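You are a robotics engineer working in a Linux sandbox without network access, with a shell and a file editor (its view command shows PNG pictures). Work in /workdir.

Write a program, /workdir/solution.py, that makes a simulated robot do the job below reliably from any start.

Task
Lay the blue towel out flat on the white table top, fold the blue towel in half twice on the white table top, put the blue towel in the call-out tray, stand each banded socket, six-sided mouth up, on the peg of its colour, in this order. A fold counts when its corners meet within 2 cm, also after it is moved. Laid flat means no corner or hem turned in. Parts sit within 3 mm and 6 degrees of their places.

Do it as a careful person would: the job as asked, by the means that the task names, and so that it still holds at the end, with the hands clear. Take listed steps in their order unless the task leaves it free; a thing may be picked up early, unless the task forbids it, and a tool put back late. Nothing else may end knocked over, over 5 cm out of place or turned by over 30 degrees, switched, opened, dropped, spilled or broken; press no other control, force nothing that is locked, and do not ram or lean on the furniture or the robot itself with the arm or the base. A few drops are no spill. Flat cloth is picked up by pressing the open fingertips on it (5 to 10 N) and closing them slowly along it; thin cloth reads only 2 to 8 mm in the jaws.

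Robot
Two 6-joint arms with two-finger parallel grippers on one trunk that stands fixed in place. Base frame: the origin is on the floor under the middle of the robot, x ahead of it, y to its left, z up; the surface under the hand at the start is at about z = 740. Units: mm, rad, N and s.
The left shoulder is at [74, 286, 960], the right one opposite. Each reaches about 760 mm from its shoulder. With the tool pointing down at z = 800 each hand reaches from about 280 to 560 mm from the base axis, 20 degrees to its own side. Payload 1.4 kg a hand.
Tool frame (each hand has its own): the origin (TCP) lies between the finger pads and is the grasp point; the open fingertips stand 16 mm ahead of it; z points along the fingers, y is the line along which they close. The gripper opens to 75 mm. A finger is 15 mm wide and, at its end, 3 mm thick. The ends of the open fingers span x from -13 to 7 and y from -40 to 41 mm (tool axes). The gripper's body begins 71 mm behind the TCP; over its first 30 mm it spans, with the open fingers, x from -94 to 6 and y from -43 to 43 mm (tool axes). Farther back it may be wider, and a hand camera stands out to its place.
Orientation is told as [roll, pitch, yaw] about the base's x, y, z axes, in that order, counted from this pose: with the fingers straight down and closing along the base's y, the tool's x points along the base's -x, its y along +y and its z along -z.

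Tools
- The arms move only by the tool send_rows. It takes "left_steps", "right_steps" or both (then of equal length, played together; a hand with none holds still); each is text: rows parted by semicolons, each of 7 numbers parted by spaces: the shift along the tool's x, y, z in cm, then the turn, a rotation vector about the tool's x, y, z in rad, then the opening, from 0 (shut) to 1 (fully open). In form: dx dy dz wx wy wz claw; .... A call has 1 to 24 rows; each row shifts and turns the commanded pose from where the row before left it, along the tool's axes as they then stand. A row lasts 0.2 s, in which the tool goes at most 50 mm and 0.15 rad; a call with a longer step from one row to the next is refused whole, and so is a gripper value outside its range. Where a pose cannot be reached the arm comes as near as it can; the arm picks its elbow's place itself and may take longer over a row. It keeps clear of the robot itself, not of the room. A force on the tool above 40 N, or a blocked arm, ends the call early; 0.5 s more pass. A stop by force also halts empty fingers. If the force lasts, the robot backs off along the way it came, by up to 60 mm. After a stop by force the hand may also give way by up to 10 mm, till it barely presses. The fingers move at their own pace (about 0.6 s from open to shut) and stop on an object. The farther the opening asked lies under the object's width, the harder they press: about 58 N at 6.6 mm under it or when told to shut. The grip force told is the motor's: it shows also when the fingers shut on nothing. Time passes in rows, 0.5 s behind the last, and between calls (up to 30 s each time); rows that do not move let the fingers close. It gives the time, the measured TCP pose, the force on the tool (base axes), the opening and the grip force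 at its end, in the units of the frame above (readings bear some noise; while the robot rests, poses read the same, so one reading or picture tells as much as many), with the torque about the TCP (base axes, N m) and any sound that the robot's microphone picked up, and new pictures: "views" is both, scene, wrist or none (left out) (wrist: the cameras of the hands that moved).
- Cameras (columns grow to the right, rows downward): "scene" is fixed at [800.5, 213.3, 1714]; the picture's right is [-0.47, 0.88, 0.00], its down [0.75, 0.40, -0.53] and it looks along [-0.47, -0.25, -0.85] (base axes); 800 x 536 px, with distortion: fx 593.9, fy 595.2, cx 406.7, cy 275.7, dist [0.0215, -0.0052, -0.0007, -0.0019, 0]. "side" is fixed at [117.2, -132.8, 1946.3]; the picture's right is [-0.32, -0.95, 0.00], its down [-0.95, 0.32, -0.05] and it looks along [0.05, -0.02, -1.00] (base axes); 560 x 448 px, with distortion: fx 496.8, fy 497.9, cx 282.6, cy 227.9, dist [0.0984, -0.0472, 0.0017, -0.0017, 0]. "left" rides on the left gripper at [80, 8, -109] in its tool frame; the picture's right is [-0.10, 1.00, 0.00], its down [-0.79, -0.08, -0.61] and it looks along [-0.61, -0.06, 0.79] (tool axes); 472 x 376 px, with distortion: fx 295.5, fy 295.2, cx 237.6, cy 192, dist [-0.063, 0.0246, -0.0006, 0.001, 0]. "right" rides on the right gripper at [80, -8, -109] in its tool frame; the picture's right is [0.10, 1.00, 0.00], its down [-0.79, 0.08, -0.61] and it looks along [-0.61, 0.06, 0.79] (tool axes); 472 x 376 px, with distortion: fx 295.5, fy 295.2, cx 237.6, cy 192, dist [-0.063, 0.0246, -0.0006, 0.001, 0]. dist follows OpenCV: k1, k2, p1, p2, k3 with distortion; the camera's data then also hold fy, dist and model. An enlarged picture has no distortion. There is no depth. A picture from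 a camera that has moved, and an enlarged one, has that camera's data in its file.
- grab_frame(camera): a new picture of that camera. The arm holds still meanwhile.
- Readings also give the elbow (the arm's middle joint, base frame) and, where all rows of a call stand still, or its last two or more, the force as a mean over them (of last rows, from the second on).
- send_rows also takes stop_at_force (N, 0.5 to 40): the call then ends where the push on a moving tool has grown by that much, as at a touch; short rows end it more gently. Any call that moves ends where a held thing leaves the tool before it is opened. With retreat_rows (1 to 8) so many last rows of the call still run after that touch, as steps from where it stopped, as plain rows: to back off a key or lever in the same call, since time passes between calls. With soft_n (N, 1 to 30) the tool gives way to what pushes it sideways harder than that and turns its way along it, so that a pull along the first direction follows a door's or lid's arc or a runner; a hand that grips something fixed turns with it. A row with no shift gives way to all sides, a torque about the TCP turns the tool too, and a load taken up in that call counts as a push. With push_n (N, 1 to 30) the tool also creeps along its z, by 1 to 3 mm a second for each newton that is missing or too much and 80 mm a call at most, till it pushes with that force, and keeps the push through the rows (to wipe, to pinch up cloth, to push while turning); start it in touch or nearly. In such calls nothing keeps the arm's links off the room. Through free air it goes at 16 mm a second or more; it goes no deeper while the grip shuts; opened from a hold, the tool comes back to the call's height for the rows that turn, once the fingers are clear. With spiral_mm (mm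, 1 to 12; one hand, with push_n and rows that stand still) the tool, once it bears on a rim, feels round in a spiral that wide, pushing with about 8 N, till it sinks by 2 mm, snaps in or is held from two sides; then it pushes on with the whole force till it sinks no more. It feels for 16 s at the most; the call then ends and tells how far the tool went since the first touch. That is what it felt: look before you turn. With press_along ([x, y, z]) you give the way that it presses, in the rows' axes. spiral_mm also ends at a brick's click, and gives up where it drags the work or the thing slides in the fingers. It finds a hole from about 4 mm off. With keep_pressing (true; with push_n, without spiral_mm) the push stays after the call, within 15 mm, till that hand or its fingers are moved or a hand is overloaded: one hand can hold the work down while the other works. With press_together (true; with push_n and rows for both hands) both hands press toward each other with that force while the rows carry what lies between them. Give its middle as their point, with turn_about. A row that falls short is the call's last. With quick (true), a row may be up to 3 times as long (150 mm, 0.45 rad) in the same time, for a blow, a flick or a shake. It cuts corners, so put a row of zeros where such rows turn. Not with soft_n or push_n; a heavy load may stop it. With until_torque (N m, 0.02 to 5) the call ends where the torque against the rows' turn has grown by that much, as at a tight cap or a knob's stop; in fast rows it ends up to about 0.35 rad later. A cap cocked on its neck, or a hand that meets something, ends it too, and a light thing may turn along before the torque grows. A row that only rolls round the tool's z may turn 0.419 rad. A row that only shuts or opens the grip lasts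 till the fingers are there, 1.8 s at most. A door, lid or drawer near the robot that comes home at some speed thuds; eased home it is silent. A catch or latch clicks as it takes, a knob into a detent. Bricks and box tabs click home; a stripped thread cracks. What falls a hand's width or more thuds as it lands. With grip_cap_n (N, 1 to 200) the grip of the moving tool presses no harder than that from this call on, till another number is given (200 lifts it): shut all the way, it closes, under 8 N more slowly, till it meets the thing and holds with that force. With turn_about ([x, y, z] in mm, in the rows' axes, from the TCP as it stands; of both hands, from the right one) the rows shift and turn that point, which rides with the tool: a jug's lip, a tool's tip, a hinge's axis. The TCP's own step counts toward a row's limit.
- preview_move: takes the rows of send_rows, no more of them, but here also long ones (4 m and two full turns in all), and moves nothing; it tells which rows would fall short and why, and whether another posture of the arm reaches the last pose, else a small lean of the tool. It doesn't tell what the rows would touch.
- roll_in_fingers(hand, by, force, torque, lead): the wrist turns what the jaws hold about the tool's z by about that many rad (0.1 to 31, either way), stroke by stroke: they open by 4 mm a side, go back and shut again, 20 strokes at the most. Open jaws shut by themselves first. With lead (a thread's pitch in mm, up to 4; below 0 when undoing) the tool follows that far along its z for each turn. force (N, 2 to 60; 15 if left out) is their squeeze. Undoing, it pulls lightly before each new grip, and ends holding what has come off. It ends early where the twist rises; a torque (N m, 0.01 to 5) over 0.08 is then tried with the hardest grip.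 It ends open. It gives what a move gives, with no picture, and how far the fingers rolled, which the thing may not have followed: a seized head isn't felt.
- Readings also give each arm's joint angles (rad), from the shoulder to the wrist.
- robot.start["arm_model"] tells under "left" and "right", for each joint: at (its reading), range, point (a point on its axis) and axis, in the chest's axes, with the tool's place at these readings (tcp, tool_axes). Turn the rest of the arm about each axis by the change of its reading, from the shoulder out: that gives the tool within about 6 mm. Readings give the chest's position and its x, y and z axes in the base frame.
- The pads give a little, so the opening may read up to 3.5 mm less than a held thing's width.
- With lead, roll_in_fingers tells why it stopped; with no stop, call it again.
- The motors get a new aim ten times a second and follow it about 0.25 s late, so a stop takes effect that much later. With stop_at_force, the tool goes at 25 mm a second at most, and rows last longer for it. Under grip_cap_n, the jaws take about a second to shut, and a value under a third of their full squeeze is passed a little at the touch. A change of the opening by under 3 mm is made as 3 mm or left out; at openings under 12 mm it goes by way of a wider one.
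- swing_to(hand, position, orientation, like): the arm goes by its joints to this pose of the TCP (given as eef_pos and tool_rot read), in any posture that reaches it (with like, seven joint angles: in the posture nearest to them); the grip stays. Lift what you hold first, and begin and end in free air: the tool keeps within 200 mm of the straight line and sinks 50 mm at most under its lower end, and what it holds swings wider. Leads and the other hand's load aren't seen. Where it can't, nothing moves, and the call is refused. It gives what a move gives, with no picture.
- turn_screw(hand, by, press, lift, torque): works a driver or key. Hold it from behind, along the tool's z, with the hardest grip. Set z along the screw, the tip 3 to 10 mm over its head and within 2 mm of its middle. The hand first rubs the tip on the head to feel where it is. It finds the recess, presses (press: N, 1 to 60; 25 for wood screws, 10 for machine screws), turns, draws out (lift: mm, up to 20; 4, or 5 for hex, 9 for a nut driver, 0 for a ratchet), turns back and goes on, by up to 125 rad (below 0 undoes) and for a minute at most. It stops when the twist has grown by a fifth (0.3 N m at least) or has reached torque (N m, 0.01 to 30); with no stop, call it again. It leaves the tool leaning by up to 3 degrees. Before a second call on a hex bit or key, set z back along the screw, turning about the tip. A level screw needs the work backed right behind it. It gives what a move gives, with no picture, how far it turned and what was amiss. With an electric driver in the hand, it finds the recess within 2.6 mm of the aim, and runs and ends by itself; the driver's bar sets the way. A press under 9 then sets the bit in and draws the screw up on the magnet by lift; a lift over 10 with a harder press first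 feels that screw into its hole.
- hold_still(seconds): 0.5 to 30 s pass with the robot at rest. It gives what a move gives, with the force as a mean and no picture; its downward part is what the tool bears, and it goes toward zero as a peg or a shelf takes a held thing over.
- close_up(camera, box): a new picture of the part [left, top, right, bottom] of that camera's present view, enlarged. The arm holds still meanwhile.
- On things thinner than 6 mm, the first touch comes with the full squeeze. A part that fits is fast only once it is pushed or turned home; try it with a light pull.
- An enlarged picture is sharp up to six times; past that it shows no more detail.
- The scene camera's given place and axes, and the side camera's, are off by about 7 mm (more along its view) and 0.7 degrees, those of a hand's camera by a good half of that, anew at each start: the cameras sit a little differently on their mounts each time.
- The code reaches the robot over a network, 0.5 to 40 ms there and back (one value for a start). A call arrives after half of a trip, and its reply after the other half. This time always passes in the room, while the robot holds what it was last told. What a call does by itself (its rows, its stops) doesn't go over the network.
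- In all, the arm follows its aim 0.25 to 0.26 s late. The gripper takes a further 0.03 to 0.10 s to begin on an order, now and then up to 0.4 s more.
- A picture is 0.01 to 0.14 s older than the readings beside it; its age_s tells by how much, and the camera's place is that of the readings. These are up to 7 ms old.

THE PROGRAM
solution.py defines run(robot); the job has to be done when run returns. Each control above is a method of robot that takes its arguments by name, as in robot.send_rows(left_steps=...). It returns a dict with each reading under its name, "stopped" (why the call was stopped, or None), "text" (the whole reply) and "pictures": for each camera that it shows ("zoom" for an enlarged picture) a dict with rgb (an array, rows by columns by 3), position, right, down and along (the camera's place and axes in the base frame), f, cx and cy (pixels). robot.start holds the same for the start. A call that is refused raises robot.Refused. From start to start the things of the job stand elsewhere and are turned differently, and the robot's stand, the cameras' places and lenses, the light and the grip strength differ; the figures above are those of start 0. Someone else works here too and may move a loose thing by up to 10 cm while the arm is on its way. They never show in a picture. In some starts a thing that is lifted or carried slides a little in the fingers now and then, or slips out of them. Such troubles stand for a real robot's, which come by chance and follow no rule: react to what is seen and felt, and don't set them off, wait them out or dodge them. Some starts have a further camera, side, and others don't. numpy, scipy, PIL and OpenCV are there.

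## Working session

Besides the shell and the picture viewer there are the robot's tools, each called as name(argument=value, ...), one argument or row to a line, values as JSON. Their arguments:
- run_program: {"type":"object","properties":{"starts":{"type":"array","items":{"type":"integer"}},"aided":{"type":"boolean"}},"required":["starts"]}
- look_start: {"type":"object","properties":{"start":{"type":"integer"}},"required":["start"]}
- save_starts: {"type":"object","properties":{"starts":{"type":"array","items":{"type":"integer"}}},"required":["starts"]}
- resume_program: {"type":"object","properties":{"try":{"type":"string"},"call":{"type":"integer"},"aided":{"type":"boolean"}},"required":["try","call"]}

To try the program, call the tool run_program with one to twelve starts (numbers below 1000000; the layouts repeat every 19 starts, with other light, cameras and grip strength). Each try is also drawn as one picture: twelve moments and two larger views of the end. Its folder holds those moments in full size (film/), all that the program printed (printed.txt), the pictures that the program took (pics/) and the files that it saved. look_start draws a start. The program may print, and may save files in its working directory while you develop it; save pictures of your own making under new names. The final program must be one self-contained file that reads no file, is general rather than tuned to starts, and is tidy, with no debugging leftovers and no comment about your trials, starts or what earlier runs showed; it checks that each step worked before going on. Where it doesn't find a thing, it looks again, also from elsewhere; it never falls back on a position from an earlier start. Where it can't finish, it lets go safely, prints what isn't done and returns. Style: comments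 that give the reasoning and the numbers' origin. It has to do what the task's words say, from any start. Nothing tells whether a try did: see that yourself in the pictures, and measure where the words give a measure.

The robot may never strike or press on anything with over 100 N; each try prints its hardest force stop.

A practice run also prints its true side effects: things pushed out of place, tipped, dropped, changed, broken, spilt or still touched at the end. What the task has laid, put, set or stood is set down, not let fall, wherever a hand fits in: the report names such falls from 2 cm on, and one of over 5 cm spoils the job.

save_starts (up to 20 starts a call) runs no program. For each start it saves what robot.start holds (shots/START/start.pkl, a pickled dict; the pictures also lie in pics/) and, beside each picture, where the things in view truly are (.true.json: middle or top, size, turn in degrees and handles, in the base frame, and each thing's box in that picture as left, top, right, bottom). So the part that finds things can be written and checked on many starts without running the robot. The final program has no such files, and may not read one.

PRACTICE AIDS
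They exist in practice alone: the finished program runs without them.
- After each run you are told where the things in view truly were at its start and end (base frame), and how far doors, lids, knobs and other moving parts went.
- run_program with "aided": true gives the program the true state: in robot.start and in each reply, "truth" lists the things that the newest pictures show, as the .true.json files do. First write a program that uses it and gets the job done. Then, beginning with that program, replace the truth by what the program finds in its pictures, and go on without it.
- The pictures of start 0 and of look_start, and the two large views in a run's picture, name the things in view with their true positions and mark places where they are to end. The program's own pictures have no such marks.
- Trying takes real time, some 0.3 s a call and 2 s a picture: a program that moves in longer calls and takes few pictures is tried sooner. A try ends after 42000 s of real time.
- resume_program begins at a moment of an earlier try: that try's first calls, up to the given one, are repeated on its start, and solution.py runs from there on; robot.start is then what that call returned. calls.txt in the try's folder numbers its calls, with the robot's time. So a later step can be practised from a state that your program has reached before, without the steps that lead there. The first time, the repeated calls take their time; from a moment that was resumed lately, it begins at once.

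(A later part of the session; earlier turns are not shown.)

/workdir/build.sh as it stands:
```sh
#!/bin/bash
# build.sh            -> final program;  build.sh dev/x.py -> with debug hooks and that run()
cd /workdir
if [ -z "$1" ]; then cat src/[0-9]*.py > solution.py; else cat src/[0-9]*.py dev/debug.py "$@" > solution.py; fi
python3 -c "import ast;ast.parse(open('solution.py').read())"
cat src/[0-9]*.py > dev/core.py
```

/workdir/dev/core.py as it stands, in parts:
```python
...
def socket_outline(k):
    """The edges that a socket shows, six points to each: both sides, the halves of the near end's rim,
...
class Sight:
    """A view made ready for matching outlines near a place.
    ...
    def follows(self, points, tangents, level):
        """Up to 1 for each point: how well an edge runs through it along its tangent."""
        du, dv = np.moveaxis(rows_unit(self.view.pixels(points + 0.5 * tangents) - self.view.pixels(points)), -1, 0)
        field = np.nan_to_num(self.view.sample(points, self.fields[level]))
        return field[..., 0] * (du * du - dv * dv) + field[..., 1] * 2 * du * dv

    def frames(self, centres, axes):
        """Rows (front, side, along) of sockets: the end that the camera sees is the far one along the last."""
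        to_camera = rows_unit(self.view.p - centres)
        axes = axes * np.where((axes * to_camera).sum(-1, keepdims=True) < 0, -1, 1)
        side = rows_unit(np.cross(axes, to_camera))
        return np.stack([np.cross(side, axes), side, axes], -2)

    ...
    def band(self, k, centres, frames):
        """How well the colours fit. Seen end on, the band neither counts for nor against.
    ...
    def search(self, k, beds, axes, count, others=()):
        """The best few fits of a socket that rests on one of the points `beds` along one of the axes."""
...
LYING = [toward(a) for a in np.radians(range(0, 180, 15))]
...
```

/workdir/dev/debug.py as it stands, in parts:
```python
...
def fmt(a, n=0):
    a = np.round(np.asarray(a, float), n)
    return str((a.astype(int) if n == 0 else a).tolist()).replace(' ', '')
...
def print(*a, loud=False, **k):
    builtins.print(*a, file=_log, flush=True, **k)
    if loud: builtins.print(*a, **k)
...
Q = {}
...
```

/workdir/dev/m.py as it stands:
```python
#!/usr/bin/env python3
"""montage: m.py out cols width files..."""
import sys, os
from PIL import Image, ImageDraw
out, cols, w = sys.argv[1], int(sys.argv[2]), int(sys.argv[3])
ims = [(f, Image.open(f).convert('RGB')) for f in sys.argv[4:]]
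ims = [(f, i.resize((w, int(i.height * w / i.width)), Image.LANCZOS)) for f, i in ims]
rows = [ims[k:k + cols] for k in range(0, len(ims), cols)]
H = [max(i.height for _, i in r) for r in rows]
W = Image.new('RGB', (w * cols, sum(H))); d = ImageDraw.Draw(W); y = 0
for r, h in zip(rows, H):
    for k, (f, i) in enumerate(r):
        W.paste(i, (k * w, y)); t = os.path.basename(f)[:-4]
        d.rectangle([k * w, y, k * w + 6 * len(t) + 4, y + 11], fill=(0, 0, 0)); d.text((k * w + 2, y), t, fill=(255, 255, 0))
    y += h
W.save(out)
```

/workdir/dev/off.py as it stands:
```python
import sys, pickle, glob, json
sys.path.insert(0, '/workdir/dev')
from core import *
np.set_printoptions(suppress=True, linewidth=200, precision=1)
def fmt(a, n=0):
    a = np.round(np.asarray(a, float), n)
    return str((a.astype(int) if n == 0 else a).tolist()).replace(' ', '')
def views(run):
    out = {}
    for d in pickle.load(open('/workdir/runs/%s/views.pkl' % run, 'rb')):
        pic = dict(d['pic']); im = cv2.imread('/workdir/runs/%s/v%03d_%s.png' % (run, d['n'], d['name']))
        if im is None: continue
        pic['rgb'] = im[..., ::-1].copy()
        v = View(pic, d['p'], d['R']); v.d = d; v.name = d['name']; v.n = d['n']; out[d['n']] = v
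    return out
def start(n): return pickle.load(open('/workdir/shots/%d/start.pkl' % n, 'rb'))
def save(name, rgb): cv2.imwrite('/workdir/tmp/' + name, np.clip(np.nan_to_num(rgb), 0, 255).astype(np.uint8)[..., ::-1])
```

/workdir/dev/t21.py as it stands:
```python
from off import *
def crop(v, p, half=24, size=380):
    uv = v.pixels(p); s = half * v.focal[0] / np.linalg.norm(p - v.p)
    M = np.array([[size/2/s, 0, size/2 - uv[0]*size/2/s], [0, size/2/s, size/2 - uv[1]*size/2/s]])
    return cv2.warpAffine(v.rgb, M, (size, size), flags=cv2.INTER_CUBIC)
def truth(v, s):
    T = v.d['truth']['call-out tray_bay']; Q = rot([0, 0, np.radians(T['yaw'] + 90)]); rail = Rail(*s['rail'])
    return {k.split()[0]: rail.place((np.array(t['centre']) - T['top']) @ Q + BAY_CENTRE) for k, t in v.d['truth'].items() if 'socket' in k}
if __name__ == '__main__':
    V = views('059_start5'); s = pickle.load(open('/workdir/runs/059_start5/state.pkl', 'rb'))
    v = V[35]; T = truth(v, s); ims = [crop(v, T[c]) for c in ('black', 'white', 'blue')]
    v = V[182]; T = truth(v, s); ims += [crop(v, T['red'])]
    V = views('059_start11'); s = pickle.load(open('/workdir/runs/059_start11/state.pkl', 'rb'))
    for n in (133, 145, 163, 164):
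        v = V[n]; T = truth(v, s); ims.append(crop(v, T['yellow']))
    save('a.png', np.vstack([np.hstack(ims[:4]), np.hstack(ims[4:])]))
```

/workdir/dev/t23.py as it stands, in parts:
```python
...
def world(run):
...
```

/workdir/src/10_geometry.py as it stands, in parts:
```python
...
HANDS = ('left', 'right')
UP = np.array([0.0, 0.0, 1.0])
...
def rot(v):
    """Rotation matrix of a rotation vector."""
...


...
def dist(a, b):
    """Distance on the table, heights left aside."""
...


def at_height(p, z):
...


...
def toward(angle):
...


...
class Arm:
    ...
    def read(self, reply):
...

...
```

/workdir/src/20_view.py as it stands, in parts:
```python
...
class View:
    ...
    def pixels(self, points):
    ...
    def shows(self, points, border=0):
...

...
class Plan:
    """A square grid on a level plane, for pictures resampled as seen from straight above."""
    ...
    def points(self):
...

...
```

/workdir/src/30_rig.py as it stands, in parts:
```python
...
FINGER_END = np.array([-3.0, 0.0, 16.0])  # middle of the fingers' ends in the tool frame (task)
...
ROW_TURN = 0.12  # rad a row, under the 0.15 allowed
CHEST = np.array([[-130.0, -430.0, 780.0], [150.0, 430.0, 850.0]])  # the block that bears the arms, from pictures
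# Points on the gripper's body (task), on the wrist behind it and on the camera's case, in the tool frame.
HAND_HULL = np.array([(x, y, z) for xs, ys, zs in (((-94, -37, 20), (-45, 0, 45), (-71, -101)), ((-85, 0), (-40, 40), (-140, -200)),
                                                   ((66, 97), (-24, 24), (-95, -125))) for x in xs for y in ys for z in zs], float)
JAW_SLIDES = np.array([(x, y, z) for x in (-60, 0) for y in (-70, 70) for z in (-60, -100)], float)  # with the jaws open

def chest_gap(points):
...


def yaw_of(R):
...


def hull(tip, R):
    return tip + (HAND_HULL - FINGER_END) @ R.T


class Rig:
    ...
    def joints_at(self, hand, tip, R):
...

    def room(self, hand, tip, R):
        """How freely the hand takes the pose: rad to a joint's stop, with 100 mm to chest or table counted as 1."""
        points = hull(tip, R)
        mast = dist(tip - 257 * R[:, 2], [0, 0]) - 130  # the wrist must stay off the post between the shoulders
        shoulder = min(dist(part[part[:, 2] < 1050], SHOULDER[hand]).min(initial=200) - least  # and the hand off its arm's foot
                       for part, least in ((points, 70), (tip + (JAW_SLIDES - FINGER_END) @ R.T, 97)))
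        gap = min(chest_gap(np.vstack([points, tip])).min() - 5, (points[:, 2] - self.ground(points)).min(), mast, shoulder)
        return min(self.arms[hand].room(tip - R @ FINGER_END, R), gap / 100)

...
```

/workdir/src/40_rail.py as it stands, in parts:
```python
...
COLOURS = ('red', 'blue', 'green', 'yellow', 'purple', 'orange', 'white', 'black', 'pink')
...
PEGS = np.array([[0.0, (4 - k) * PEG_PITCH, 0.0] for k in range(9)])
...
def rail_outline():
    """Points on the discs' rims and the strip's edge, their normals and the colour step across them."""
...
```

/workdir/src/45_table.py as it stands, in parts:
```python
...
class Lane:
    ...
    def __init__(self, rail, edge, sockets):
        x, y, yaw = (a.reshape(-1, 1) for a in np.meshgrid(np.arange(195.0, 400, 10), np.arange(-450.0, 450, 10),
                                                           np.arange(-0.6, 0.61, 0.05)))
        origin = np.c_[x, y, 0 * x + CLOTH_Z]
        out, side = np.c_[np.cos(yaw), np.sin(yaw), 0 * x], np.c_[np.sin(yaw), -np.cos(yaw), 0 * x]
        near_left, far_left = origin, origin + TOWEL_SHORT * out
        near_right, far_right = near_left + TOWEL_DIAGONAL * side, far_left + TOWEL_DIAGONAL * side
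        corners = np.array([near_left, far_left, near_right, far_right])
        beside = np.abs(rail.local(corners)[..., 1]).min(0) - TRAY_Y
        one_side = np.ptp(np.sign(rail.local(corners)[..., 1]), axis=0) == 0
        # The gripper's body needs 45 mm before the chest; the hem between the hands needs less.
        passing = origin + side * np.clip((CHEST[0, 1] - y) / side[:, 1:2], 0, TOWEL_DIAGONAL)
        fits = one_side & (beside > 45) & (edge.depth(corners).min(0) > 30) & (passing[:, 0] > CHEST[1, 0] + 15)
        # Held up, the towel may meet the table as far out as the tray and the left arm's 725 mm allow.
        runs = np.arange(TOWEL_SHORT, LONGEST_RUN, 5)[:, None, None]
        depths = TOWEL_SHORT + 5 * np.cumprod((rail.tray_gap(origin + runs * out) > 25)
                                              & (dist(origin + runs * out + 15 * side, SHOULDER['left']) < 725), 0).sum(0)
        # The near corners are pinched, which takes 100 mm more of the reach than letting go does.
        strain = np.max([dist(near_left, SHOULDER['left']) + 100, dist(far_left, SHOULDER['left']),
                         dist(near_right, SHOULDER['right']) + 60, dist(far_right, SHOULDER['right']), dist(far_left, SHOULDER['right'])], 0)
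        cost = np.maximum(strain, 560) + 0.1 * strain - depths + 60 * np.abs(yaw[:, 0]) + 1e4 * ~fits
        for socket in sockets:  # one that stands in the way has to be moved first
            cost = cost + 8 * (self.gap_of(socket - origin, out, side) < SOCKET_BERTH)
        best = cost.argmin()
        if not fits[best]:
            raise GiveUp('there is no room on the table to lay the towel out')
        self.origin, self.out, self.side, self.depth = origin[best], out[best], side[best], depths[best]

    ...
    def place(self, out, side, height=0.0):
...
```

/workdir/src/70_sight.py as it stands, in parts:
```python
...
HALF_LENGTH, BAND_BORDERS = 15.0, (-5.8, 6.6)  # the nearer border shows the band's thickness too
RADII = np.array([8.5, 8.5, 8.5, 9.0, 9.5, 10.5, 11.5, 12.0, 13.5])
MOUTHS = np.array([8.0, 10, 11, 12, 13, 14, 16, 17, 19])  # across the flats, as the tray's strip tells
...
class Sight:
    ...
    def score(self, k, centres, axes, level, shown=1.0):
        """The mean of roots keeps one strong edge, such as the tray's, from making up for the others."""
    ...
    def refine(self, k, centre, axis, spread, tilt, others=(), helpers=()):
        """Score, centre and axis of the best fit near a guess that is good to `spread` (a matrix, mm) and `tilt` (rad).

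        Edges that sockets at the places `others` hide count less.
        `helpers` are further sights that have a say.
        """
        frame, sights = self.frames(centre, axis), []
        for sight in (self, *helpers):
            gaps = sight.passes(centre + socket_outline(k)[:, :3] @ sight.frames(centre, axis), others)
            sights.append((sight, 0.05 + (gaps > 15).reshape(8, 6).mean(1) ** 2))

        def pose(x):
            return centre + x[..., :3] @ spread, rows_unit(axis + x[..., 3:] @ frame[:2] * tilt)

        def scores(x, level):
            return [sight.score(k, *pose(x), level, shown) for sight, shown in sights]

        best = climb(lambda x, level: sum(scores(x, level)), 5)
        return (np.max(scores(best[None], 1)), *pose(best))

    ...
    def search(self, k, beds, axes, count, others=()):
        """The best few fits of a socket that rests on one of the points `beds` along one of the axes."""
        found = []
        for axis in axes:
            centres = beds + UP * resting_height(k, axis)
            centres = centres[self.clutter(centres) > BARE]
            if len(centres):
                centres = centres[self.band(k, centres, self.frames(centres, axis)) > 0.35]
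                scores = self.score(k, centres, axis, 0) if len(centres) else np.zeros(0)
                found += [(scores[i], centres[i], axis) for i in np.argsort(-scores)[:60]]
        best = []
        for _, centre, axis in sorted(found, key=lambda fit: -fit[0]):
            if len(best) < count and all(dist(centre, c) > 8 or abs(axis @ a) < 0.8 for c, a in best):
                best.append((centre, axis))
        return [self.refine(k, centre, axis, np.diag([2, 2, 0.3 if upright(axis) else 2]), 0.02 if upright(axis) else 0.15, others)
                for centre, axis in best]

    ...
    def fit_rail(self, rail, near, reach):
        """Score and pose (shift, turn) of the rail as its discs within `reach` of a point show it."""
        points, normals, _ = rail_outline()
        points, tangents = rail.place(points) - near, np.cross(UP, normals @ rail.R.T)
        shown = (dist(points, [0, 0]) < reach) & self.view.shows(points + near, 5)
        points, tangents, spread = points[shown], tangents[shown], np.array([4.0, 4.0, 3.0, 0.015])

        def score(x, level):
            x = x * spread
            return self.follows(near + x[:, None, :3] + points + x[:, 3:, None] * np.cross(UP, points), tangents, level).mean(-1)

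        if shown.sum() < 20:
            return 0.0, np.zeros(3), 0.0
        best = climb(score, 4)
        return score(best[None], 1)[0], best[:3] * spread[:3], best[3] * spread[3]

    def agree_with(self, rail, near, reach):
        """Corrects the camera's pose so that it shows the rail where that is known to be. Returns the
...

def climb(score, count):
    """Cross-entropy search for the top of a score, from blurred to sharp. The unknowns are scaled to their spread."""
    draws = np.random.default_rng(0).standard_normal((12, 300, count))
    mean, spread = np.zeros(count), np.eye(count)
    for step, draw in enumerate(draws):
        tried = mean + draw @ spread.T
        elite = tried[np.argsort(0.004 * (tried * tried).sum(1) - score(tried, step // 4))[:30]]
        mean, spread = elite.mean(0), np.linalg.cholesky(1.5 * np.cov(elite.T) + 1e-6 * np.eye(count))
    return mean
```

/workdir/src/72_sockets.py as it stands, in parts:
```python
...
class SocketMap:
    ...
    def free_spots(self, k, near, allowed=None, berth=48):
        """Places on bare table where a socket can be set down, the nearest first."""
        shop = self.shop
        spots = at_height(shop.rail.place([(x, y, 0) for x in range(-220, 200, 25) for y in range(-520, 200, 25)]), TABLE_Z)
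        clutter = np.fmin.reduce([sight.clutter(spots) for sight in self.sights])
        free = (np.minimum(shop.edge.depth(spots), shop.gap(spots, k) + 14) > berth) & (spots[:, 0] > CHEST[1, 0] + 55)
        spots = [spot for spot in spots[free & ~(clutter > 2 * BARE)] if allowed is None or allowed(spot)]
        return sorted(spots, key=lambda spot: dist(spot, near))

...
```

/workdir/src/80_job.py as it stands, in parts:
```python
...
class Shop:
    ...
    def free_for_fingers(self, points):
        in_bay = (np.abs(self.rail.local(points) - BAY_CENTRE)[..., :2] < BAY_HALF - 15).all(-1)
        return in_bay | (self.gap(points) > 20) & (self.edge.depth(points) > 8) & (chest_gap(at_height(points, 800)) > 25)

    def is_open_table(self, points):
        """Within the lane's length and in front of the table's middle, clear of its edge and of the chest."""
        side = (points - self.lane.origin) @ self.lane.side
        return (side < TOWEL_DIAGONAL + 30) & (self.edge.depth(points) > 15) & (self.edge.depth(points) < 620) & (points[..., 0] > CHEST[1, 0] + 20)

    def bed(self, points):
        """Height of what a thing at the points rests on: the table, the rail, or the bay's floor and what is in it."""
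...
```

```bash
cd /workdir/dev && cat > t34.py <<'EOF'
from t23 import *
import builtins
core.print = lambda *a, **k: None
run, k = sys.argv[1], int(sys.argv[2]); V, s, shop = world(run); ims = []
for n in map(int, sys.argv[3:]):
    v = V[n]; c = truth(v, s)[COLOURS[k]]
    if not v.shows(c, 5): continue
    S = Sight(v, c); beds = Plan(at_height(c, shop.bed(c)), 10, 2.0).points().reshape(-1, 3)
    f = max(S.search(k, beds, LYING, 3), key=lambda f: f[0], default=(0, c, LYING[0]))
    fr = S.frames(f[1][None], f[2][None]); o = socket_outline(k)
    print(n, v.name, '%.2f' % f[0], fmt(f[1] - c), 'band %.2f' % S.band(k, f[1][None], fr)[0], fmt(S.follows(f[1] + o[:, :3] @ fr[0], o[:, 3:] @ fr[0], 1).reshape(8, 6).mean(1), 2))
    ims.append(crop(v, c, 34, 300))
ims += [ims[0] * 0] * (-len(ims) % 4)
save('a.png', np.vstack([np.hstack(ims[i:i + 4]) for i in range(0, len(ims), 4)]))
EOF
ls ../runs/062_start3 | grep "^v2[2-9]" | tr '\n' ' ' | sed 's/.png//g' | cut -c1-900; python3 t34.py 062_start3 3 222 223 225 226 229 266 267 269 270 271
```

```text
v220_scene v221_side v222_scene v223_scene v224_scene v225_side v226_side v227_side v229_left v231_scene v232_side v233_scene v234_scene v235_scene v236_side v237_side v238_side v239_scene v240_scene v241_scene v242_scene v243_side v244_side v245_side v246_side v248_left v251_right v254_left v256_left v264_scene v265_side v266_scene v267_scene v268_scene v269_side v270_side v271_side v272_scene v273_scene v274_scene v275_scene v276_side v277_side v278_side v279_side v281_left v284_right v287_left v289_left v293_right v297_left 
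222 scene 0.41 [-1,-1,0] band 0.85 [0.44,0.59,0.38,0.35,0.45,0.33,0.41,0.35]
223 scene 0.37 [-2,-1,1] band 0.88 [0.38,0.48,0.4,0.31,0.31,0.25,0.4,0.33]
225 side 0.26 [-1,-1,0] band 0.67 [0.44,0.59,0.19,0.38,0.39,0.27,0.17,0.11]
226 side 0.28 [-1,0,0] band 0.75 [0.45,0.46,0.14,0.36,0.35,0.35,0.25,0.11]
229 left 0.00 [0,0,0] band 0.00 [-0.01,-0.03,0.01,-0.02,0.03,-0.1,-0.04,-0.1]
266 scene 0.22 [-5,4,0] band 0.78 [0.66,0.02,0.05,0.19,-0.08,0.3,0.21,0.2]
267 scene 0.20 [-4,6,1] band 0.90 [0.21,-0.0,0.01,0.0,0.0,0.56,0.2,0.3]
269 side 0.20 [-1,-1,0] band 0.54 [0.38,0.37,0.1,0.34,0.2,0.36,0.17,0.17]
270 side 0.24 [-1,-1,0] band 0.67 [0.38,0.44,0.07,0.32,0.3,0.35,0.18,0.16]
```

View /workdir/tmp/a.png

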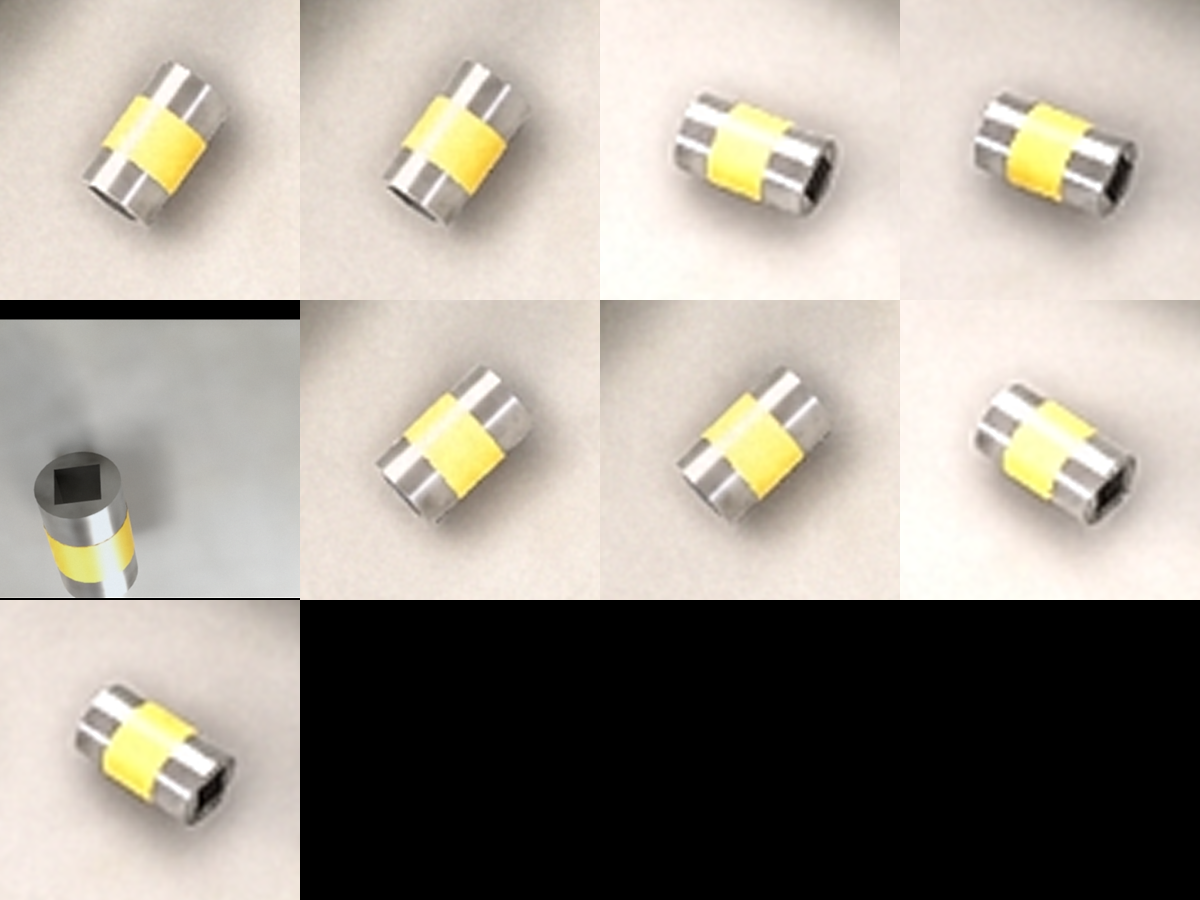

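```bash
cd /workdir && grep -B2 -A1 "inspect yellow 0.08" runs/062_start3/log.txt | cut -c1-140; grep -B2 -A1 "inspect yellow 0.49" runs/062_start3/log.txt | cut -c1-140; grep -B2 -A1 "inspect green 0.02\|inspect red 0.01" runs/062_start10/log.txt | cut -c1-140; cd dev; python3 - <<'EOF'
from t23 import *
V,s,shop=world('062_start3')
for n in (229,254):
    v=V[n]; tip,R=v.d['poses']['left']; print(n, fmt(tip), '%.2f'%yaw_of(R), '%.2f'%np.arccos(-R[2,2]), v.picture.get('age_s'), fmt(shop.rig.joints_at('left',tip,R),2), fmt(truth(v,s)['yellow']))
print(fmt(shop.rig.arms['left'].error,3))
EOF
```

```text
   err yel [-1,-1,1] t90
  #228 t386 r20 l [589,167,806] F[-11,4,-1] o75.0 g0 
inspect yellow 0.08 rival 0.10 moved [18.4,16.9,-0.1] axis [0.6,0.8,-0.03]
   true [-16.9,-15.9,-0.5] t90 #229
  #252 t434 r19 r [56,-560,950] F[-1,2,0] o75.0 g0 
  #253 t438 r20 l [585,162,806] F[-6,3,0] o75.0 g0 
inspect yellow 0.49 rival 0.31 moved [-1.3,0.5,-1.0] axis [0.63,0.78,-0.0]
   true [3.2,-0.2,0.6] t90 #254
DROPPED orange
  #52 t116 r7 l [406,4,804] F[-3,0,1] o75.0 g0 
inspect red 0.01 rival 0.03 moved [-0.6,0.1,-0.5] axis [-0.0,-0.0,1.0]
   true [-0.1,-0.8,0.4] t0 #53
--
PLAN green ('left', '[-0.53,0.8]', '[644,58,773]', '[-0.39,0.8]')
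  #382 t664 r22 l [532,115,808] F[2,0,1] o75.0 g0 
inspect green 0.02 rival 0.08 moved [-0.1,0.1,0.2] axis [-0.0,0.0,1.0]
   true [-32.4,-69.5,-0.2] t0 #383
229 [589,167,806] 0.87 0.40 0.019 [-0.29,1.17,0.62,1.12,0.31,-1.21] [600,181,749]
254 [585,162,806] 0.91 0.60 0.041 [-0.37,1.08,0.85,0.97,0.51,-1.3] [600,181,749]
[-0.006,0.007,-0.011,0.057,0.055,0.063,0.002,0.017,0.021,1.0,-0.884,-0.928,4.031,1.346,2.257,0.003,0.006,-0.002]
```

```bash
cd /workdir/dev; python3 - <<'EOF'
from t23 import *
V,s,shop=world('062_start3')
for n in (229,254):
    v=V[n]; c=truth(v,s)['yellow']; print(n, v.size, v.focal, v.centre, fmt(v.pixels(c)), fmt(v.p), fmt(v.picture['position']), fmt(v.R[:,2],2), fmt(v.picture['along'],2))
EOF
python3 m.py ../tmp/a.png 2 500 ../runs/062_start3/v229_left.png ../runs/062_start3/v254_left.png; sed -n '1,30p' t21.py | grep -A6 "def crop"
```

```text
229 [472 376] [1191.5 1191.5] [232.6 456.9] [235,176] [499,75,885] [514,68,896] [0.61,0.62,-0.5] [0.6,0.62,-0.51]
254 [472 376] [1031.3 1031.3] [229.5 453.2] [225,180] [491,56,858] [506,46,870] [0.63,0.71,-0.32] [0.62,0.71,-0.34]
def crop(v, p, half=24, size=380):
    uv = v.pixels(p); s = half * v.focal[0] / np.linalg.norm(p - v.p)
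    M = np.array([[size/2/s, 0, size/2 - uv[0]*size/2/s], [0, size/2/s, size/2 - uv[1]*size/2/s]])
    return cv2.warpAffine(v.rgb, M, (size, size), flags=cv2.INTER_CUBIC)
def truth(v, s):
    T = v.d['truth']['call-out tray_bay']; Q = rot([0, 0, np.radians(T['yaw'] + 90)]); rail = Rail(*s['rail'])
    return {k.split()[0]: rail.place((np.array(t['centre']) - T['top']) @ Q + BAY_CENTRE) for k, t in v.d['truth'].items() if 'socket' in k}
```

View /workdir/tmp/a.png

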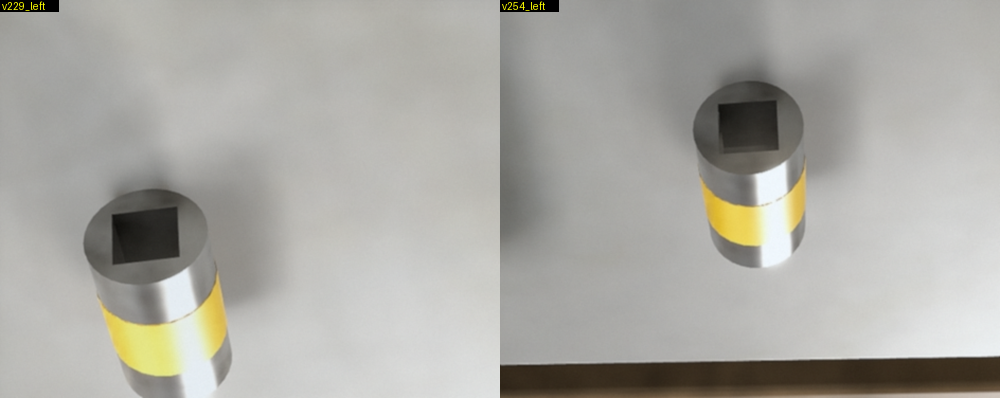

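```bash
cd /workdir && cat > dev/sub.py <<'EOF'
def sub(f, a, b, n=1):
    f = '/workdir/src/' + f if '/' not in f else f
    s = open(f).read(); assert s.count(a) >= 1, (f, a[:60]); open(f, 'w').write(s.replace(a, b, n))
def between(f, a, z, b):
    """replaces from the start of a up to (not including) z"""
    f = '/workdir/src/' + f if '/' not in f else f
    s = open(f).read(); i = s.index(a); j = s.index(z, i + 1) if z else len(s); open(f, 'w').write(s[:i] + b + s[j:])
EOF
cd dev && python3 - <<'EOF'
from sub import *
sub('30_rig.py', "[[-130.0, -430.0, 780.0], [150.0, 430.0, 850.0]])  # the block", "[[-130.0, -430.0, 800.0], [165.0, 430.0, 860.0]])  # the plate")
sub('30_rig.py', "((-94, -37, 20), (-45, 0, 45), (-71, -101))", "((-94, -44, 6), (-43, 0, 43), (-71, -101))")
sub('30_rig.py', "((66, 97), (-24, 24), (-95, -125))", "((66, 97), (-24, 24), (-97, -125))")
sub('30_rig.py', "JAW_SLIDES = np.array(", "OPEN_FINGERS = np.array([(-3, way * y, z) for way in (-1, 1) for y, z in ((41, 16), (46, -10), (50, -35))], float)\nJAW_SLIDES = np.array(")
sub('30_rig.py', """def hull(tip, R):
    return tip + (HAND_HULL - FINGER_END) @ R.T""", """def hull(tip, R, points=HAND_HULL):
    return tip + (points - FINGER_END) @ R.T""")
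sub('30_rig.py', "(tip + (JAW_SLIDES - FINGER_END) @ R.T, 97)", "(hull(tip, R, JAW_SLIDES), 97)")
sub('30_rig.py', "gap = min(chest_gap(np.vstack([points, tip])).min() - 5, (points", "gap = min(chest_gap(np.vstack([points, hull(tip, R, OPEN_FINGERS)])).min(), (points")
sub('45_table.py', "# The gripper's body needs 45 mm before the chest; the hem between the hands needs less.", "# The gripper's body needs 30 mm before the chest; the hem between the hands needs none.")
sub('45_table.py', "> CHEST[1, 0] + 15)", "> CHEST[1, 0])")
sub('72_sockets.py', "CHEST[1, 0] + 55", "CHEST[1, 0] + 50")
sub('80_job.py', "chest_gap(at_height(points, 800)) > 25", "chest_gap(at_height(points, 800)) > 10")
sub('80_job.py', "CHEST[1, 0] + 20", "CHEST[1, 0] + 5")
sub('70_sight.py', "RADII = np.array([8.5, 8.5, 8.5, 9.0, 9.5, 10.5, 11.5, 12.0, 13.5])", "RADII = np.array([8.5, 8.5, 8.5, 9.0, 9.65, 10.3, 11.55, 12.2, 13.5])")
sub('70_sight.py', """        best = climb(score, 4)
        return""", """        grid = np.array(list(product(np.arange(-3, 3.1, 0.5), np.arange(-3, 3.1, 0.5), range(-3, 4), [0])))
        best = climb(score, grid[(score(grid, 0) - 0.004 * (grid * grid).sum(1)).argmax()], 0.5)
        return""")
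sub('70_sight.py', "best = climb(lambda x, level: sum(scores(x, level)), 5)", "best = climb(lambda x, level: sum(scores(x, level)), np.zeros(5), 1.0)")
sub('70_sight.py', "def climb(score, count):", "def climb(score, mean, width):")
sub('70_sight.py', """    draws = np.random.default_rng(0).standard_normal((12, 300, count))
    mean, spread = np.zeros(count), np.eye(count)
""", """    count = len(mean)
    draws, spread = np.random.default_rng(0).standard_normal((12, 300, count)), width * np.eye(count)
""")
sub('70_sight.py', "dist(centre, c) > 8 or abs(axis @ a) < 0.8", "dist(centre, c) > 5 or abs(axis @ a) < 0.8")
EOF
cd .. && ./build.sh dev/p29.py && cd dev && cat > t35.py <<'EOF'
"""line-up views of run 062: error of (socket - peg) as seen, against the truth"""
from t23 import *
import re
core.print = lambda *a, **k: None
rng = np.random.default_rng(1)
for st in sys.argv[1:]:
    run = '062_start' + st; V, s, shop = world(run); L = open('../runs/%s/log.txt' % run).read().split('\n'); out = []
    for i, l in enumerate(L):
        if l.startswith('PLAN'): k = COLOURS.index(l.split()[1])
        if l.startswith('  #'): n = int(l.split()[0][1:])
        if l.startswith('  rail') and L[i - 1].startswith('  #') and n + 1 in V and V[n + 1].name in HANDS:
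            v = V[n + 1]; tip, R = v.d['poses'][v.name]; c = truth(v, s)[COLOURS[k]]; peg = shop.rail.place(PEGS[k])
            S = Sight(v, c); sh = S.agree_with(shop.rail, peg, 60)
            if sh is None: out.append('%s NORAIL#%d' % (COLOURS[k][:3], n + 1)); continue
            f = S.refine(k, c + rng.normal(0, 1.5, 3), UP, np.diag([2.5, 1, 2.5]) @ R.T, 0.03)
            e = f[1] - HALF_LENGTH * (f[2] - UP) - c
            out.append('%s l%.1f %s%s' % (COLOURS[k][:3], np.arcsin(R[:, 2] @ toward(yaw_of(R))), fmt(e @ rot([0, 0, yaw_of(R)])), ' sh' + fmt(sh) if np.abs(sh).max() > 7 else ''))
    print(st, ' | '.join(out))
EOF
(python3 t35.py 1 3 4 > ../tmp/o1 2>&1 & python3 t35.py 5 10 16 > ../tmp/o2 2>&1; wait); cat ../tmp/o1 ../tmp/o2
```

```text
1 whi l-0.1 [0,0,-1] | ora l0.3 [-1,-1,0] | ora l0.3 [0,-1,-1] | pur l-0.0 [0,-1,-1] | yel l-0.2 [1,-1,-1] | gre l0.0 [0,-1,-1] | blu l-0.0 [0,-1,0] | red l0.0 [0,-1,0] | pin l-0.3 [0,0,0]
3 pin l0.6 [-1,1,-1] | bla l0.5 [-4,0,-2] sh[9,-7,9] | bla l0.5 [-1,2,-1] | whi l0.5 [0,-1,-2] | ora NORAIL#110 | ora l0.4 [0,-1,0] | pur l0.6 [0,-2,-1] | pur l0.6 [2,-2,-1] | yel NORAIL#167 | yel NORAIL#192 | gre l0.6 [1,0,-1] | gre l0.6 [1,0,-1] | blu NORAIL#356 | blu NORAIL#381 | blu l0.7 [-1,-1,-1] sh[9,-3,9] | blu NORAIL#431
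4 pin l-0.3 [0,0,-1] | bla l0.1 [0,0,-2] | whi l0.0 [0,1,0] | ora l0.0 [1,-1,-2] | ora l-0.0 [0,2,0] | ora l0.0 [1,1,-2] | pur l0.0 [0,1,-2] | yel l0.0 [-1,0,0] | gre l0.0 [-1,0,-1] | blu l-0.2 [-1,0,-1] | red l0.0 [-1,0,-1] | ora l-0.0 [1,0,-2]
5 pin l0.6 [-1,-1,-1] | bla l0.1 [1,1,-1] | whi l0.2 [0,0,0] | ora l0.7 [4,0,-1] | yel l0.6 [0,1,-1] | gre l0.8 [1,0,-1] | blu l0.8 [1,0,0] | red l0.9 [-3,2,0] | red l0.8 [-1,-2,0] | pur l0.5 [3,1,-2]
10 pin l0.6 [-3,3,0] | pin NORAIL#74 | pin l0.1 [2,-1,-1] | whi l0.3 [0,2,-1] | yel l0.7 [1,-2,-1] | gre NORAIL#332 | gre l0.8 [1,-1,-1] sh[7,-7,4] | gre l0.8 [-1,0,-1] sh[7,-7,5] | gre l0.7 [0,1,1] | gre l0.7 [-2,0,0] sh[8,-5,4] | blu NORAIL#417 | blu NORAIL#442
16 pin l-0.1 [0,1,-2] | bla l0.0 [2,0,-3] | whi l-0.2 [0,1,-2] | ora l-0.3 [1,-1,-1] | pur l-0.3 [1,1,-1] | pur l-0.3 [0,0,0] | pur l-0.3 [-1,0,1] | yel l0.0 [1,0,-2] | yel l-0.0 [0,-1,0] | gre l-0.3 [-1,0,-1] | gre l-0.3 [0,2,2] | blu l-0.0 [-1,-1,1] | red l0.2 [-1,0,0] | red l0.2 [0,-1,-1]
```

```bash
cd /workdir/dev && cat > t36.py <<'EOF'
"""pointing error of the hand's camera (deg, right/down in the picture) at line-up views, by a wide search"""
from t23 import *
core.print = lambda *a, **k: None
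for st in sys.argv[1:]:
    run = '062_start' + st; V, s, shop = world(run); L = open('../runs/%s/log.txt' % run).read().split('\n'); out = []
    print(st, 'left', fmt(shop.rig.arms['left'].error[:9] * 100), 'right', fmt(shop.rig.arms['right'].error[:9] * 100))
    for i, l in enumerate(L):
        if l.startswith('PLAN'): k = COLOURS.index(l.split()[1])
        if l.startswith('  #'): n = int(l.split()[0][1:])
        if l.startswith('  rail') and L[i - 1].startswith('  #') and n + 1 in V and V[n + 1].name in HANDS:
            v = V[n + 1]; tip, R = v.d['poses'][v.name]; peg = shop.rail.place(PEGS[k]); S = Sight(v, peg)
            P, N, _ = rail_outline(); P, T = shop.rail.place(P), np.cross(UP, N @ shop.rail.R.T); m = (dist(P, peg) < 60) & v.shows(P, 5); P, T = P[m], T[m]
            best = (0,)
            for roll in np.arange(-0.15, 0.151, 0.025):
                G = np.array(list(product(np.arange(-30, 31, 1.5), np.arange(-30, 31, 1.5), (-12, -6, 0, 6, 12)))) @ v.R.T; Q = rot(R[:, 2] * roll)
                sc = S.follows((P - tip) @ Q.T + tip + G[:, None], T @ Q.T, 0).mean(-1); best = max(best, (sc.max(), roll, tuple(G[sc.argmax()] @ R)))
            print('  ', n + 1, v.name[0], 'q', fmt(shop.rig.joints_at(v.name, tip, R)[2:], 2), '%.2f roll %.2f' % best[:2], 'tool shift', fmt(best[2]))
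EOF
(python3 t36.py 3 > ../tmp/o1 2>&1 & python3 t36.py 10 > ../tmp/o2 2>&1; wait); cat ../tmp/o1 ../tmp/o2
```

```text
3 left [-1,1,-1,6,6,6,0,2,2] right [-1,0,-1,3,5,-5,1,2,2]
   69 l q [0.69,0.96,0.48,-1.13] 0.49 roll -0.03 tool shift [-2,-2,-2]
   81 l q [0.66,0.95,-0.46,0.83] 0.40 roll -0.00 tool shift [-12,9,-1]
   86 l q [0.65,0.96,-0.46,0.85] 0.47 roll -0.00 tool shift [-5,3,4]
   98 l q [0.75,0.85,-0.41,0.68] 0.40 roll -0.00 tool shift [-3,3,-2]
   110 l q [0.63,0.9,-0.4,0.68] 0.46 roll 0.02 tool shift [-18,10,-5]
   136 r q [0.52,0.96,0.01,-0.1] 0.41 roll -0.00 tool shift [0,1,0]
   148 r q [0.74,0.64,0.14,-0.23] 0.43 roll -0.00 tool shift [1,3,1]
   153 r q [0.72,0.66,0.14,-0.23] 0.39 roll -0.00 tool shift [1,1,1]
   167 l q [0.59,0.79,-0.21,0.22] 0.34 roll 0.02 tool shift [-28,6,-13]
   192 l q [0.57,0.8,-0.21,0.23] 0.36 roll 0.02 tool shift [-32,6,-9]
   339 l q [0.86,0.52,-0.06,-0.05] 0.61 roll -0.00 tool shift [1,3,1]
   344 l q [0.9,0.5,-0.05,-0.06] 0.62 roll -0.00 tool shift [0,0,0]
   356 l q [0.62,0.64,-0.47,0.49] 0.42 roll 0.05 tool shift [-29,11,-6]
   381 l q [0.55,0.67,-0.47,0.49] 0.45 roll 0.05 tool shift [-30,11,-7]
   406 l q [0.64,0.64,-0.47,0.49] 0.48 roll 0.02 tool shift [-13,5,-2]
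   431 l q [0.65,0.62,-0.47,0.49] 0.51 roll 0.02 tool shift [-19,10,-6]
10 left [-2,-5,4,-8,-3,-4,1,3,1] right [-1,1,-1,3,-3,-1,0,2,3]
   69 l q [0.66,0.95,-0.47,0.93] 0.25 roll -0.03 tool shift [-5,3,4]
   74 l q [0.58,1.06,-0.45,0.94] 0.26 roll -0.03 tool shift [-5,30,5]
   100 r q [0.98,1.06,0.09,-0.55] 0.34 roll -0.00 tool shift [0,1,0]
   162 r q [0.67,0.99,0.04,0.01] 0.39 roll -0.00 tool shift [0,0,0]
   319 r q [0.65,0.54,-0.08,0.15] 0.62 roll -0.00 tool shift [0,1,0]
   332 l q [0.71,0.62,-0.44,0.56] 0.22 roll -0.03 tool shift [-22,-2,-17]
   357 l q [0.85,0.48,-0.34,0.42] 0.62 roll -0.00 tool shift [-11,0,7]
   362 l q [0.94,0.43,-0.33,0.42] 0.49 roll -0.00 tool shift [-12,0,6]
   399 l q [0.79,0.55,0.03,0.04] 0.47 roll -0.03 tool shift [-1,-3,7]
   404 l q [0.81,0.55,0.03,0.03] 0.46 roll -0.00 tool shift [-8,-1,1]
   417 l q [0.68,0.58,-0.32,0.43] 0.20 roll -0.10 tool shift [-26,-15,-6]
   442 l q [0.68,0.58,-0.32,0.42] 0.20 roll -0.05 tool shift [-23,-22,-12]
```

```bash
cd /workdir && sed -n '/^class Calibration/,$p' src/40_rail.py
```

```text
class Calibration:
    """Brings both arms and the fixed cameras into one frame by pictures of the rail."""
    FIXED_SPREAD = np.r_[7.0, 7.0, 10.0, 0.01, 0.01, 0.01]  # in the camera's axes: 7 mm, 0.7 degrees (task)
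    # What the arm's model leaves unexplained in one picture: play in the joints, noise of the readings.
    SLACK = np.diag(np.r_[0.7, 0.7, 0.7, 0.004, 0.004, 0.004] ** 2)

    def __init__(self, rig):
        self.rig = rig
        self.rail = None
        self.reported = dict(rig.fixed)
        self.sightings = []
        self.apexes = {}

    def run(self):
        self.rig.park()
        self.rail = self.locate_rail()
        for name in self.rig.fixed:
            corners = self.rail.place([(x, y, 0) for x in (-70, 50) for y in (-190, 190)])
            self.add(name, self.rig.look_at(name, corners))
        for hand in HANDS:
            self.calibrate(hand)

    def locate_rail(self):
        """Searches the fixed cameras' pictures, then those of the hands from a few places."""
        def views():
            for name in self.rig.fixed:
                yield self.rig.look(name)
            for hand, yaw in (('left', 0.2), ('left', -0.5), ('right', 0.5), ('right', -0.2)):
                self.rig.move({hand: self.rig.way_to(hand, at_height(SHOULDER[hand] + 260 * toward(yaw), 990), aim(yaw, 0.2))})
                yield self.rig.look(hand)
                self.rig.park()

        for view in views():
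            score, rail = search_rail(view, [450, 0, 0], 700, np.radians(np.arange(-180, 180, 5)))
            if score > 0.3:
                _, rail = search_rail(view, rail.origin, 30, rail.yaw + np.radians(np.arange(-4, 5)))
                if fit_rail(rail.seen_from(view))[2] > 100:
                    return rail
        raise GiveUp('the tray with its pegs was not found')

    def add(self, name, view):
        """Notes where the view shows the rail, if it shows enough of it."""
        # In a flat view, the wrist's error of up to 8 degrees stretches the rail, so tilts are tried too.
        across = unit(np.cross(self.rail.origin - view.p, UP))
        tilts = np.arange(-0.15, 0.16, 0.025) if name in HANDS else [0.0]
        tried = [view.moved(np.r_[0, 0, 0, across * tilt], view.p) for tilt in tilts]
        yaws = self.rail.yaw + np.radians(np.arange(-12, 13, 3))
        (score, rail), tilted = max(((search_rail(t, self.rail.origin, 54, yaws), t) for t in tried), key=lambda found: found[0][0])
        fitted, covariance, count = fit_rail(rail.seen_from(tilted), spread=(30, 30, 30, 0.15, 0.15, 0.15))
        if score < 0.2 or count < 150:
            return False
        joints = self.rig.joints(name) if name in HANDS else None
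        self.sightings.append((name, joints, fitted, np.linalg.inv(np.linalg.cholesky(4 * covariance + self.SLACK))))
        return True

    def postures(self, hand):
        """Poses that see the rail and differ in each wrist joint and in the arm's stretch."""
        bearing = heading(self.rail.origin - SHOULDER[hand])
        for yaw, lean, tilt, far in ((0.0, 0.1, 0.0, 0), (0.7, 0.0, 0.0, 60), (0.5, 0.55, 0.3, 0), (0.0, 0.75, 0.0, 0),
                                     (-0.5, 0.45, -0.3, 40), (-0.8, -0.1, 0.0, 0), (0.0, -0.25, 0.0, 90),
                                     (0.3, 0.3, -0.25, 100), (-0.3, 0.6, 0.25, 80)):
            choices = []
            for more in np.arange(0, 0.75, 0.15):
                for turn in (1.0, 0.6, 0.3):
                    R = aim(bearing + yaw * turn, lean + more) @ rot([tilt, 0, 0])
                    sight = R @ unit([-0.4, 0, 0.94])  # through the part of the picture that is clear of the fingers
                    for span in np.arange(250.0, 520, 30):
                        camera = self.rail.origin - sight * (span + far)
                        tip = camera + R @ (FINGER_END - self.rig.arms[hand].mount[0])
                        if min(tip[2], camera[2] - 40) > TABLE_Z + 135 and min(camera[0], tip[0] - 40) > 190 \
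                                and self.rig.room(hand, tip, R) > 0.15:
                            choices.append((span + 300 * more - 200 * turn, tip, R))
                            break
            if choices:
                yield min(choices, key=lambda choice: choice[0])[1:]

    def calibrate(self, hand):
        rig, views, good = self.rig, [], 0
        for pose in self.postures(hand):
            rig.move({hand: rig.way_to(hand, *pose)}, speed=240, rest=1)
            views.append(rig.look(hand))
            if self.add(hand, views[-1]):
                good += 1
                self.solve()
            if good == 7:
                break
        if good < 3:
            raise GiveUp('the %s hand could not be calibrated on the peg rail' % hand)
        lens = View(views[0].picture, *rig.arms[hand].camera_in_tool())
        self.apexes[hand] = find_finger_apexes(views, lens.pixels(FINGER_APEX))
        self.solve()
        rig.park([hand])

    def fixed_pose(self, name, error):
        view = self.reported[name]
        return view.p + view.R @ error[:3], view.R @ rot(error[3:])

    def solve(self):
        arms, names = self.rig.arms, list(self.reported)
        usual = np.r_[self.rail.origin[:2], self.rail.yaw, Arm.USUAL, Arm.USUAL, np.zeros(6 * len(names))]
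        spread = np.r_[100, 100, 0.3, Arm.SPREAD, Arm.SPREAD, np.tile(self.FIXED_SPREAD, len(names))]

        def unpack(x):
            parts = np.split(usual + x * spread, np.cumsum([3, 18, 18] + [6] * len(names))[:-1])
            return Rail(*parts[0]), dict(zip(HANDS + tuple(names), parts[1:]))

        def misfit(x):
            rail, errors = unpack(x)
            out = [x]
            for name, joints, fitted, weight in self.sightings:
                p, R = arms[name].camera_pose(joints, errors[name]) if name in HANDS else self.fixed_pose(name, errors[name])
                Q = rail.R.T @ R @ fitted.R.T
                off = weight @ np.r_[rail.local(p) - Q @ fitted.p, cv2.Rodrigues(Q)[0].ravel()]
                out.append(off / (1 + (off @ off) / 25) ** 0.25)  # a false sighting must not rule the fit
            for hand, apexes in self.apexes.items():
                lens = View(self.rig.lenses[hand].picture, *arms[hand].camera_in_tool(errors[hand]))
                off = (lens.pixels(FINGER_APEX) - apexes) / 0.8
                out.append((off / (1 + (off * off).sum(1, keepdims=True) / 9) ** 0.25).ravel())
            return np.concatenate(out)

        self.rail, errors = unpack(least_squares(misfit, np.zeros(len(usual)), max_nfev=15).x)
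        for hand in HANDS:
            arms[hand].error = errors[hand]
        for name in names:
            self.rig.fixed[name] = View(self.reported[name].picture, *self.fixed_pose(name, errors[name]))
```

```bash
cd /workdir/dev && python3 - <<'EOF'
from t23 import *
V,s,shop=world('062_start3')
for n,k in ((98,6),(110,5),(167,3),(192,3),(339,2),(356,1),(381,1),(406,1)):
    v=V[n]; tip,R=v.d['poses']['left']; c=truth(v,s)[COLOURS[k]]; print(n, fmt(tip), 'socket in tool', fmt((c-tip)@R), 'age', v.picture.get('age_s'), 'cam-reported', fmt((v.p-v.picture['position'])@R))
ims=[]
for n in (167,381):
    v=V[n]; im=v.rgb.copy()
    for p in v.pixels(shop.rail.place(rail_outline()[0])): cv2.circle(im,tuple(int(x) for x in np.clip(p,-999,999)),1,(0,255,255),-1)
    ims.append(im)
save('a.png',np.hstack(ims))
EOF
grep -B1 -A3 "#166 \|#380 " ../runs/062_start3/log.txt | cut -c1-120; sed -n '165,168p' ../runs/062_start3/calls.txt
```

```text
98 [531,-28,805] socket in tool [3,-2,-3] age 0.03 cam-reported [11,3,-2]
110 [559,-6,807] socket in tool [19,-8,-1] age 0.016 cam-reported [11,3,-2]
167 [612,46,809] socket in tool [30,-7,7] age 0.034 cam-reported [12,7,-1]
192 [613,46,811] socket in tool [31,-6,7] age 0.03 cam-reported [12,6,-2]
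339 [635,72,807] socket in tool [0,-2,-4] age 0.018 cam-reported [13,9,0]
356 [661,95,810] socket in tool [28,-12,3] age 0.044 cam-reported [12,3,-1]
381 [665,93,813] socket in tool [33,-12,4] age 0.031 cam-reported [12,3,-1]
406 [657,96,801] socket in tool [13,-5,-4] age 0.015 cam-reported [12,3,-1]
  #165 t301 r3 l [517,74,751] F[1,0,2] o16.8 g57 
  #166 t304 r8 l [612,46,809] F[-10,4,-1] o16.8 g56 
  rail 0.13 [2.0,1.0,-2.1]
tray scene 0.37 0.26 [-0.3,-1.6,-0.7] 0.003
tray side 0.17 0.27 [-0.6,-0.9,0.8] 0.003
--
  #379 t684 r3 l [581,145,752] F[-2,1,2] o16.2 g57 
  #380 t686 r8 l [665,93,813] F[-12,2,1] o16.2 g57 
  rail 0.13 [-0.5,-1.8,-1.4]
tray scene 0.21 0.20 [-0.7,-1.1,0.8] 0.001
tray side 0.35 0.41 [-0.6,-0.9,0.5] 0.004
165 301.1 s send_rows
166 303.5 s send_rows
167 303.5 s close_up
168 303.7 s close_up
```

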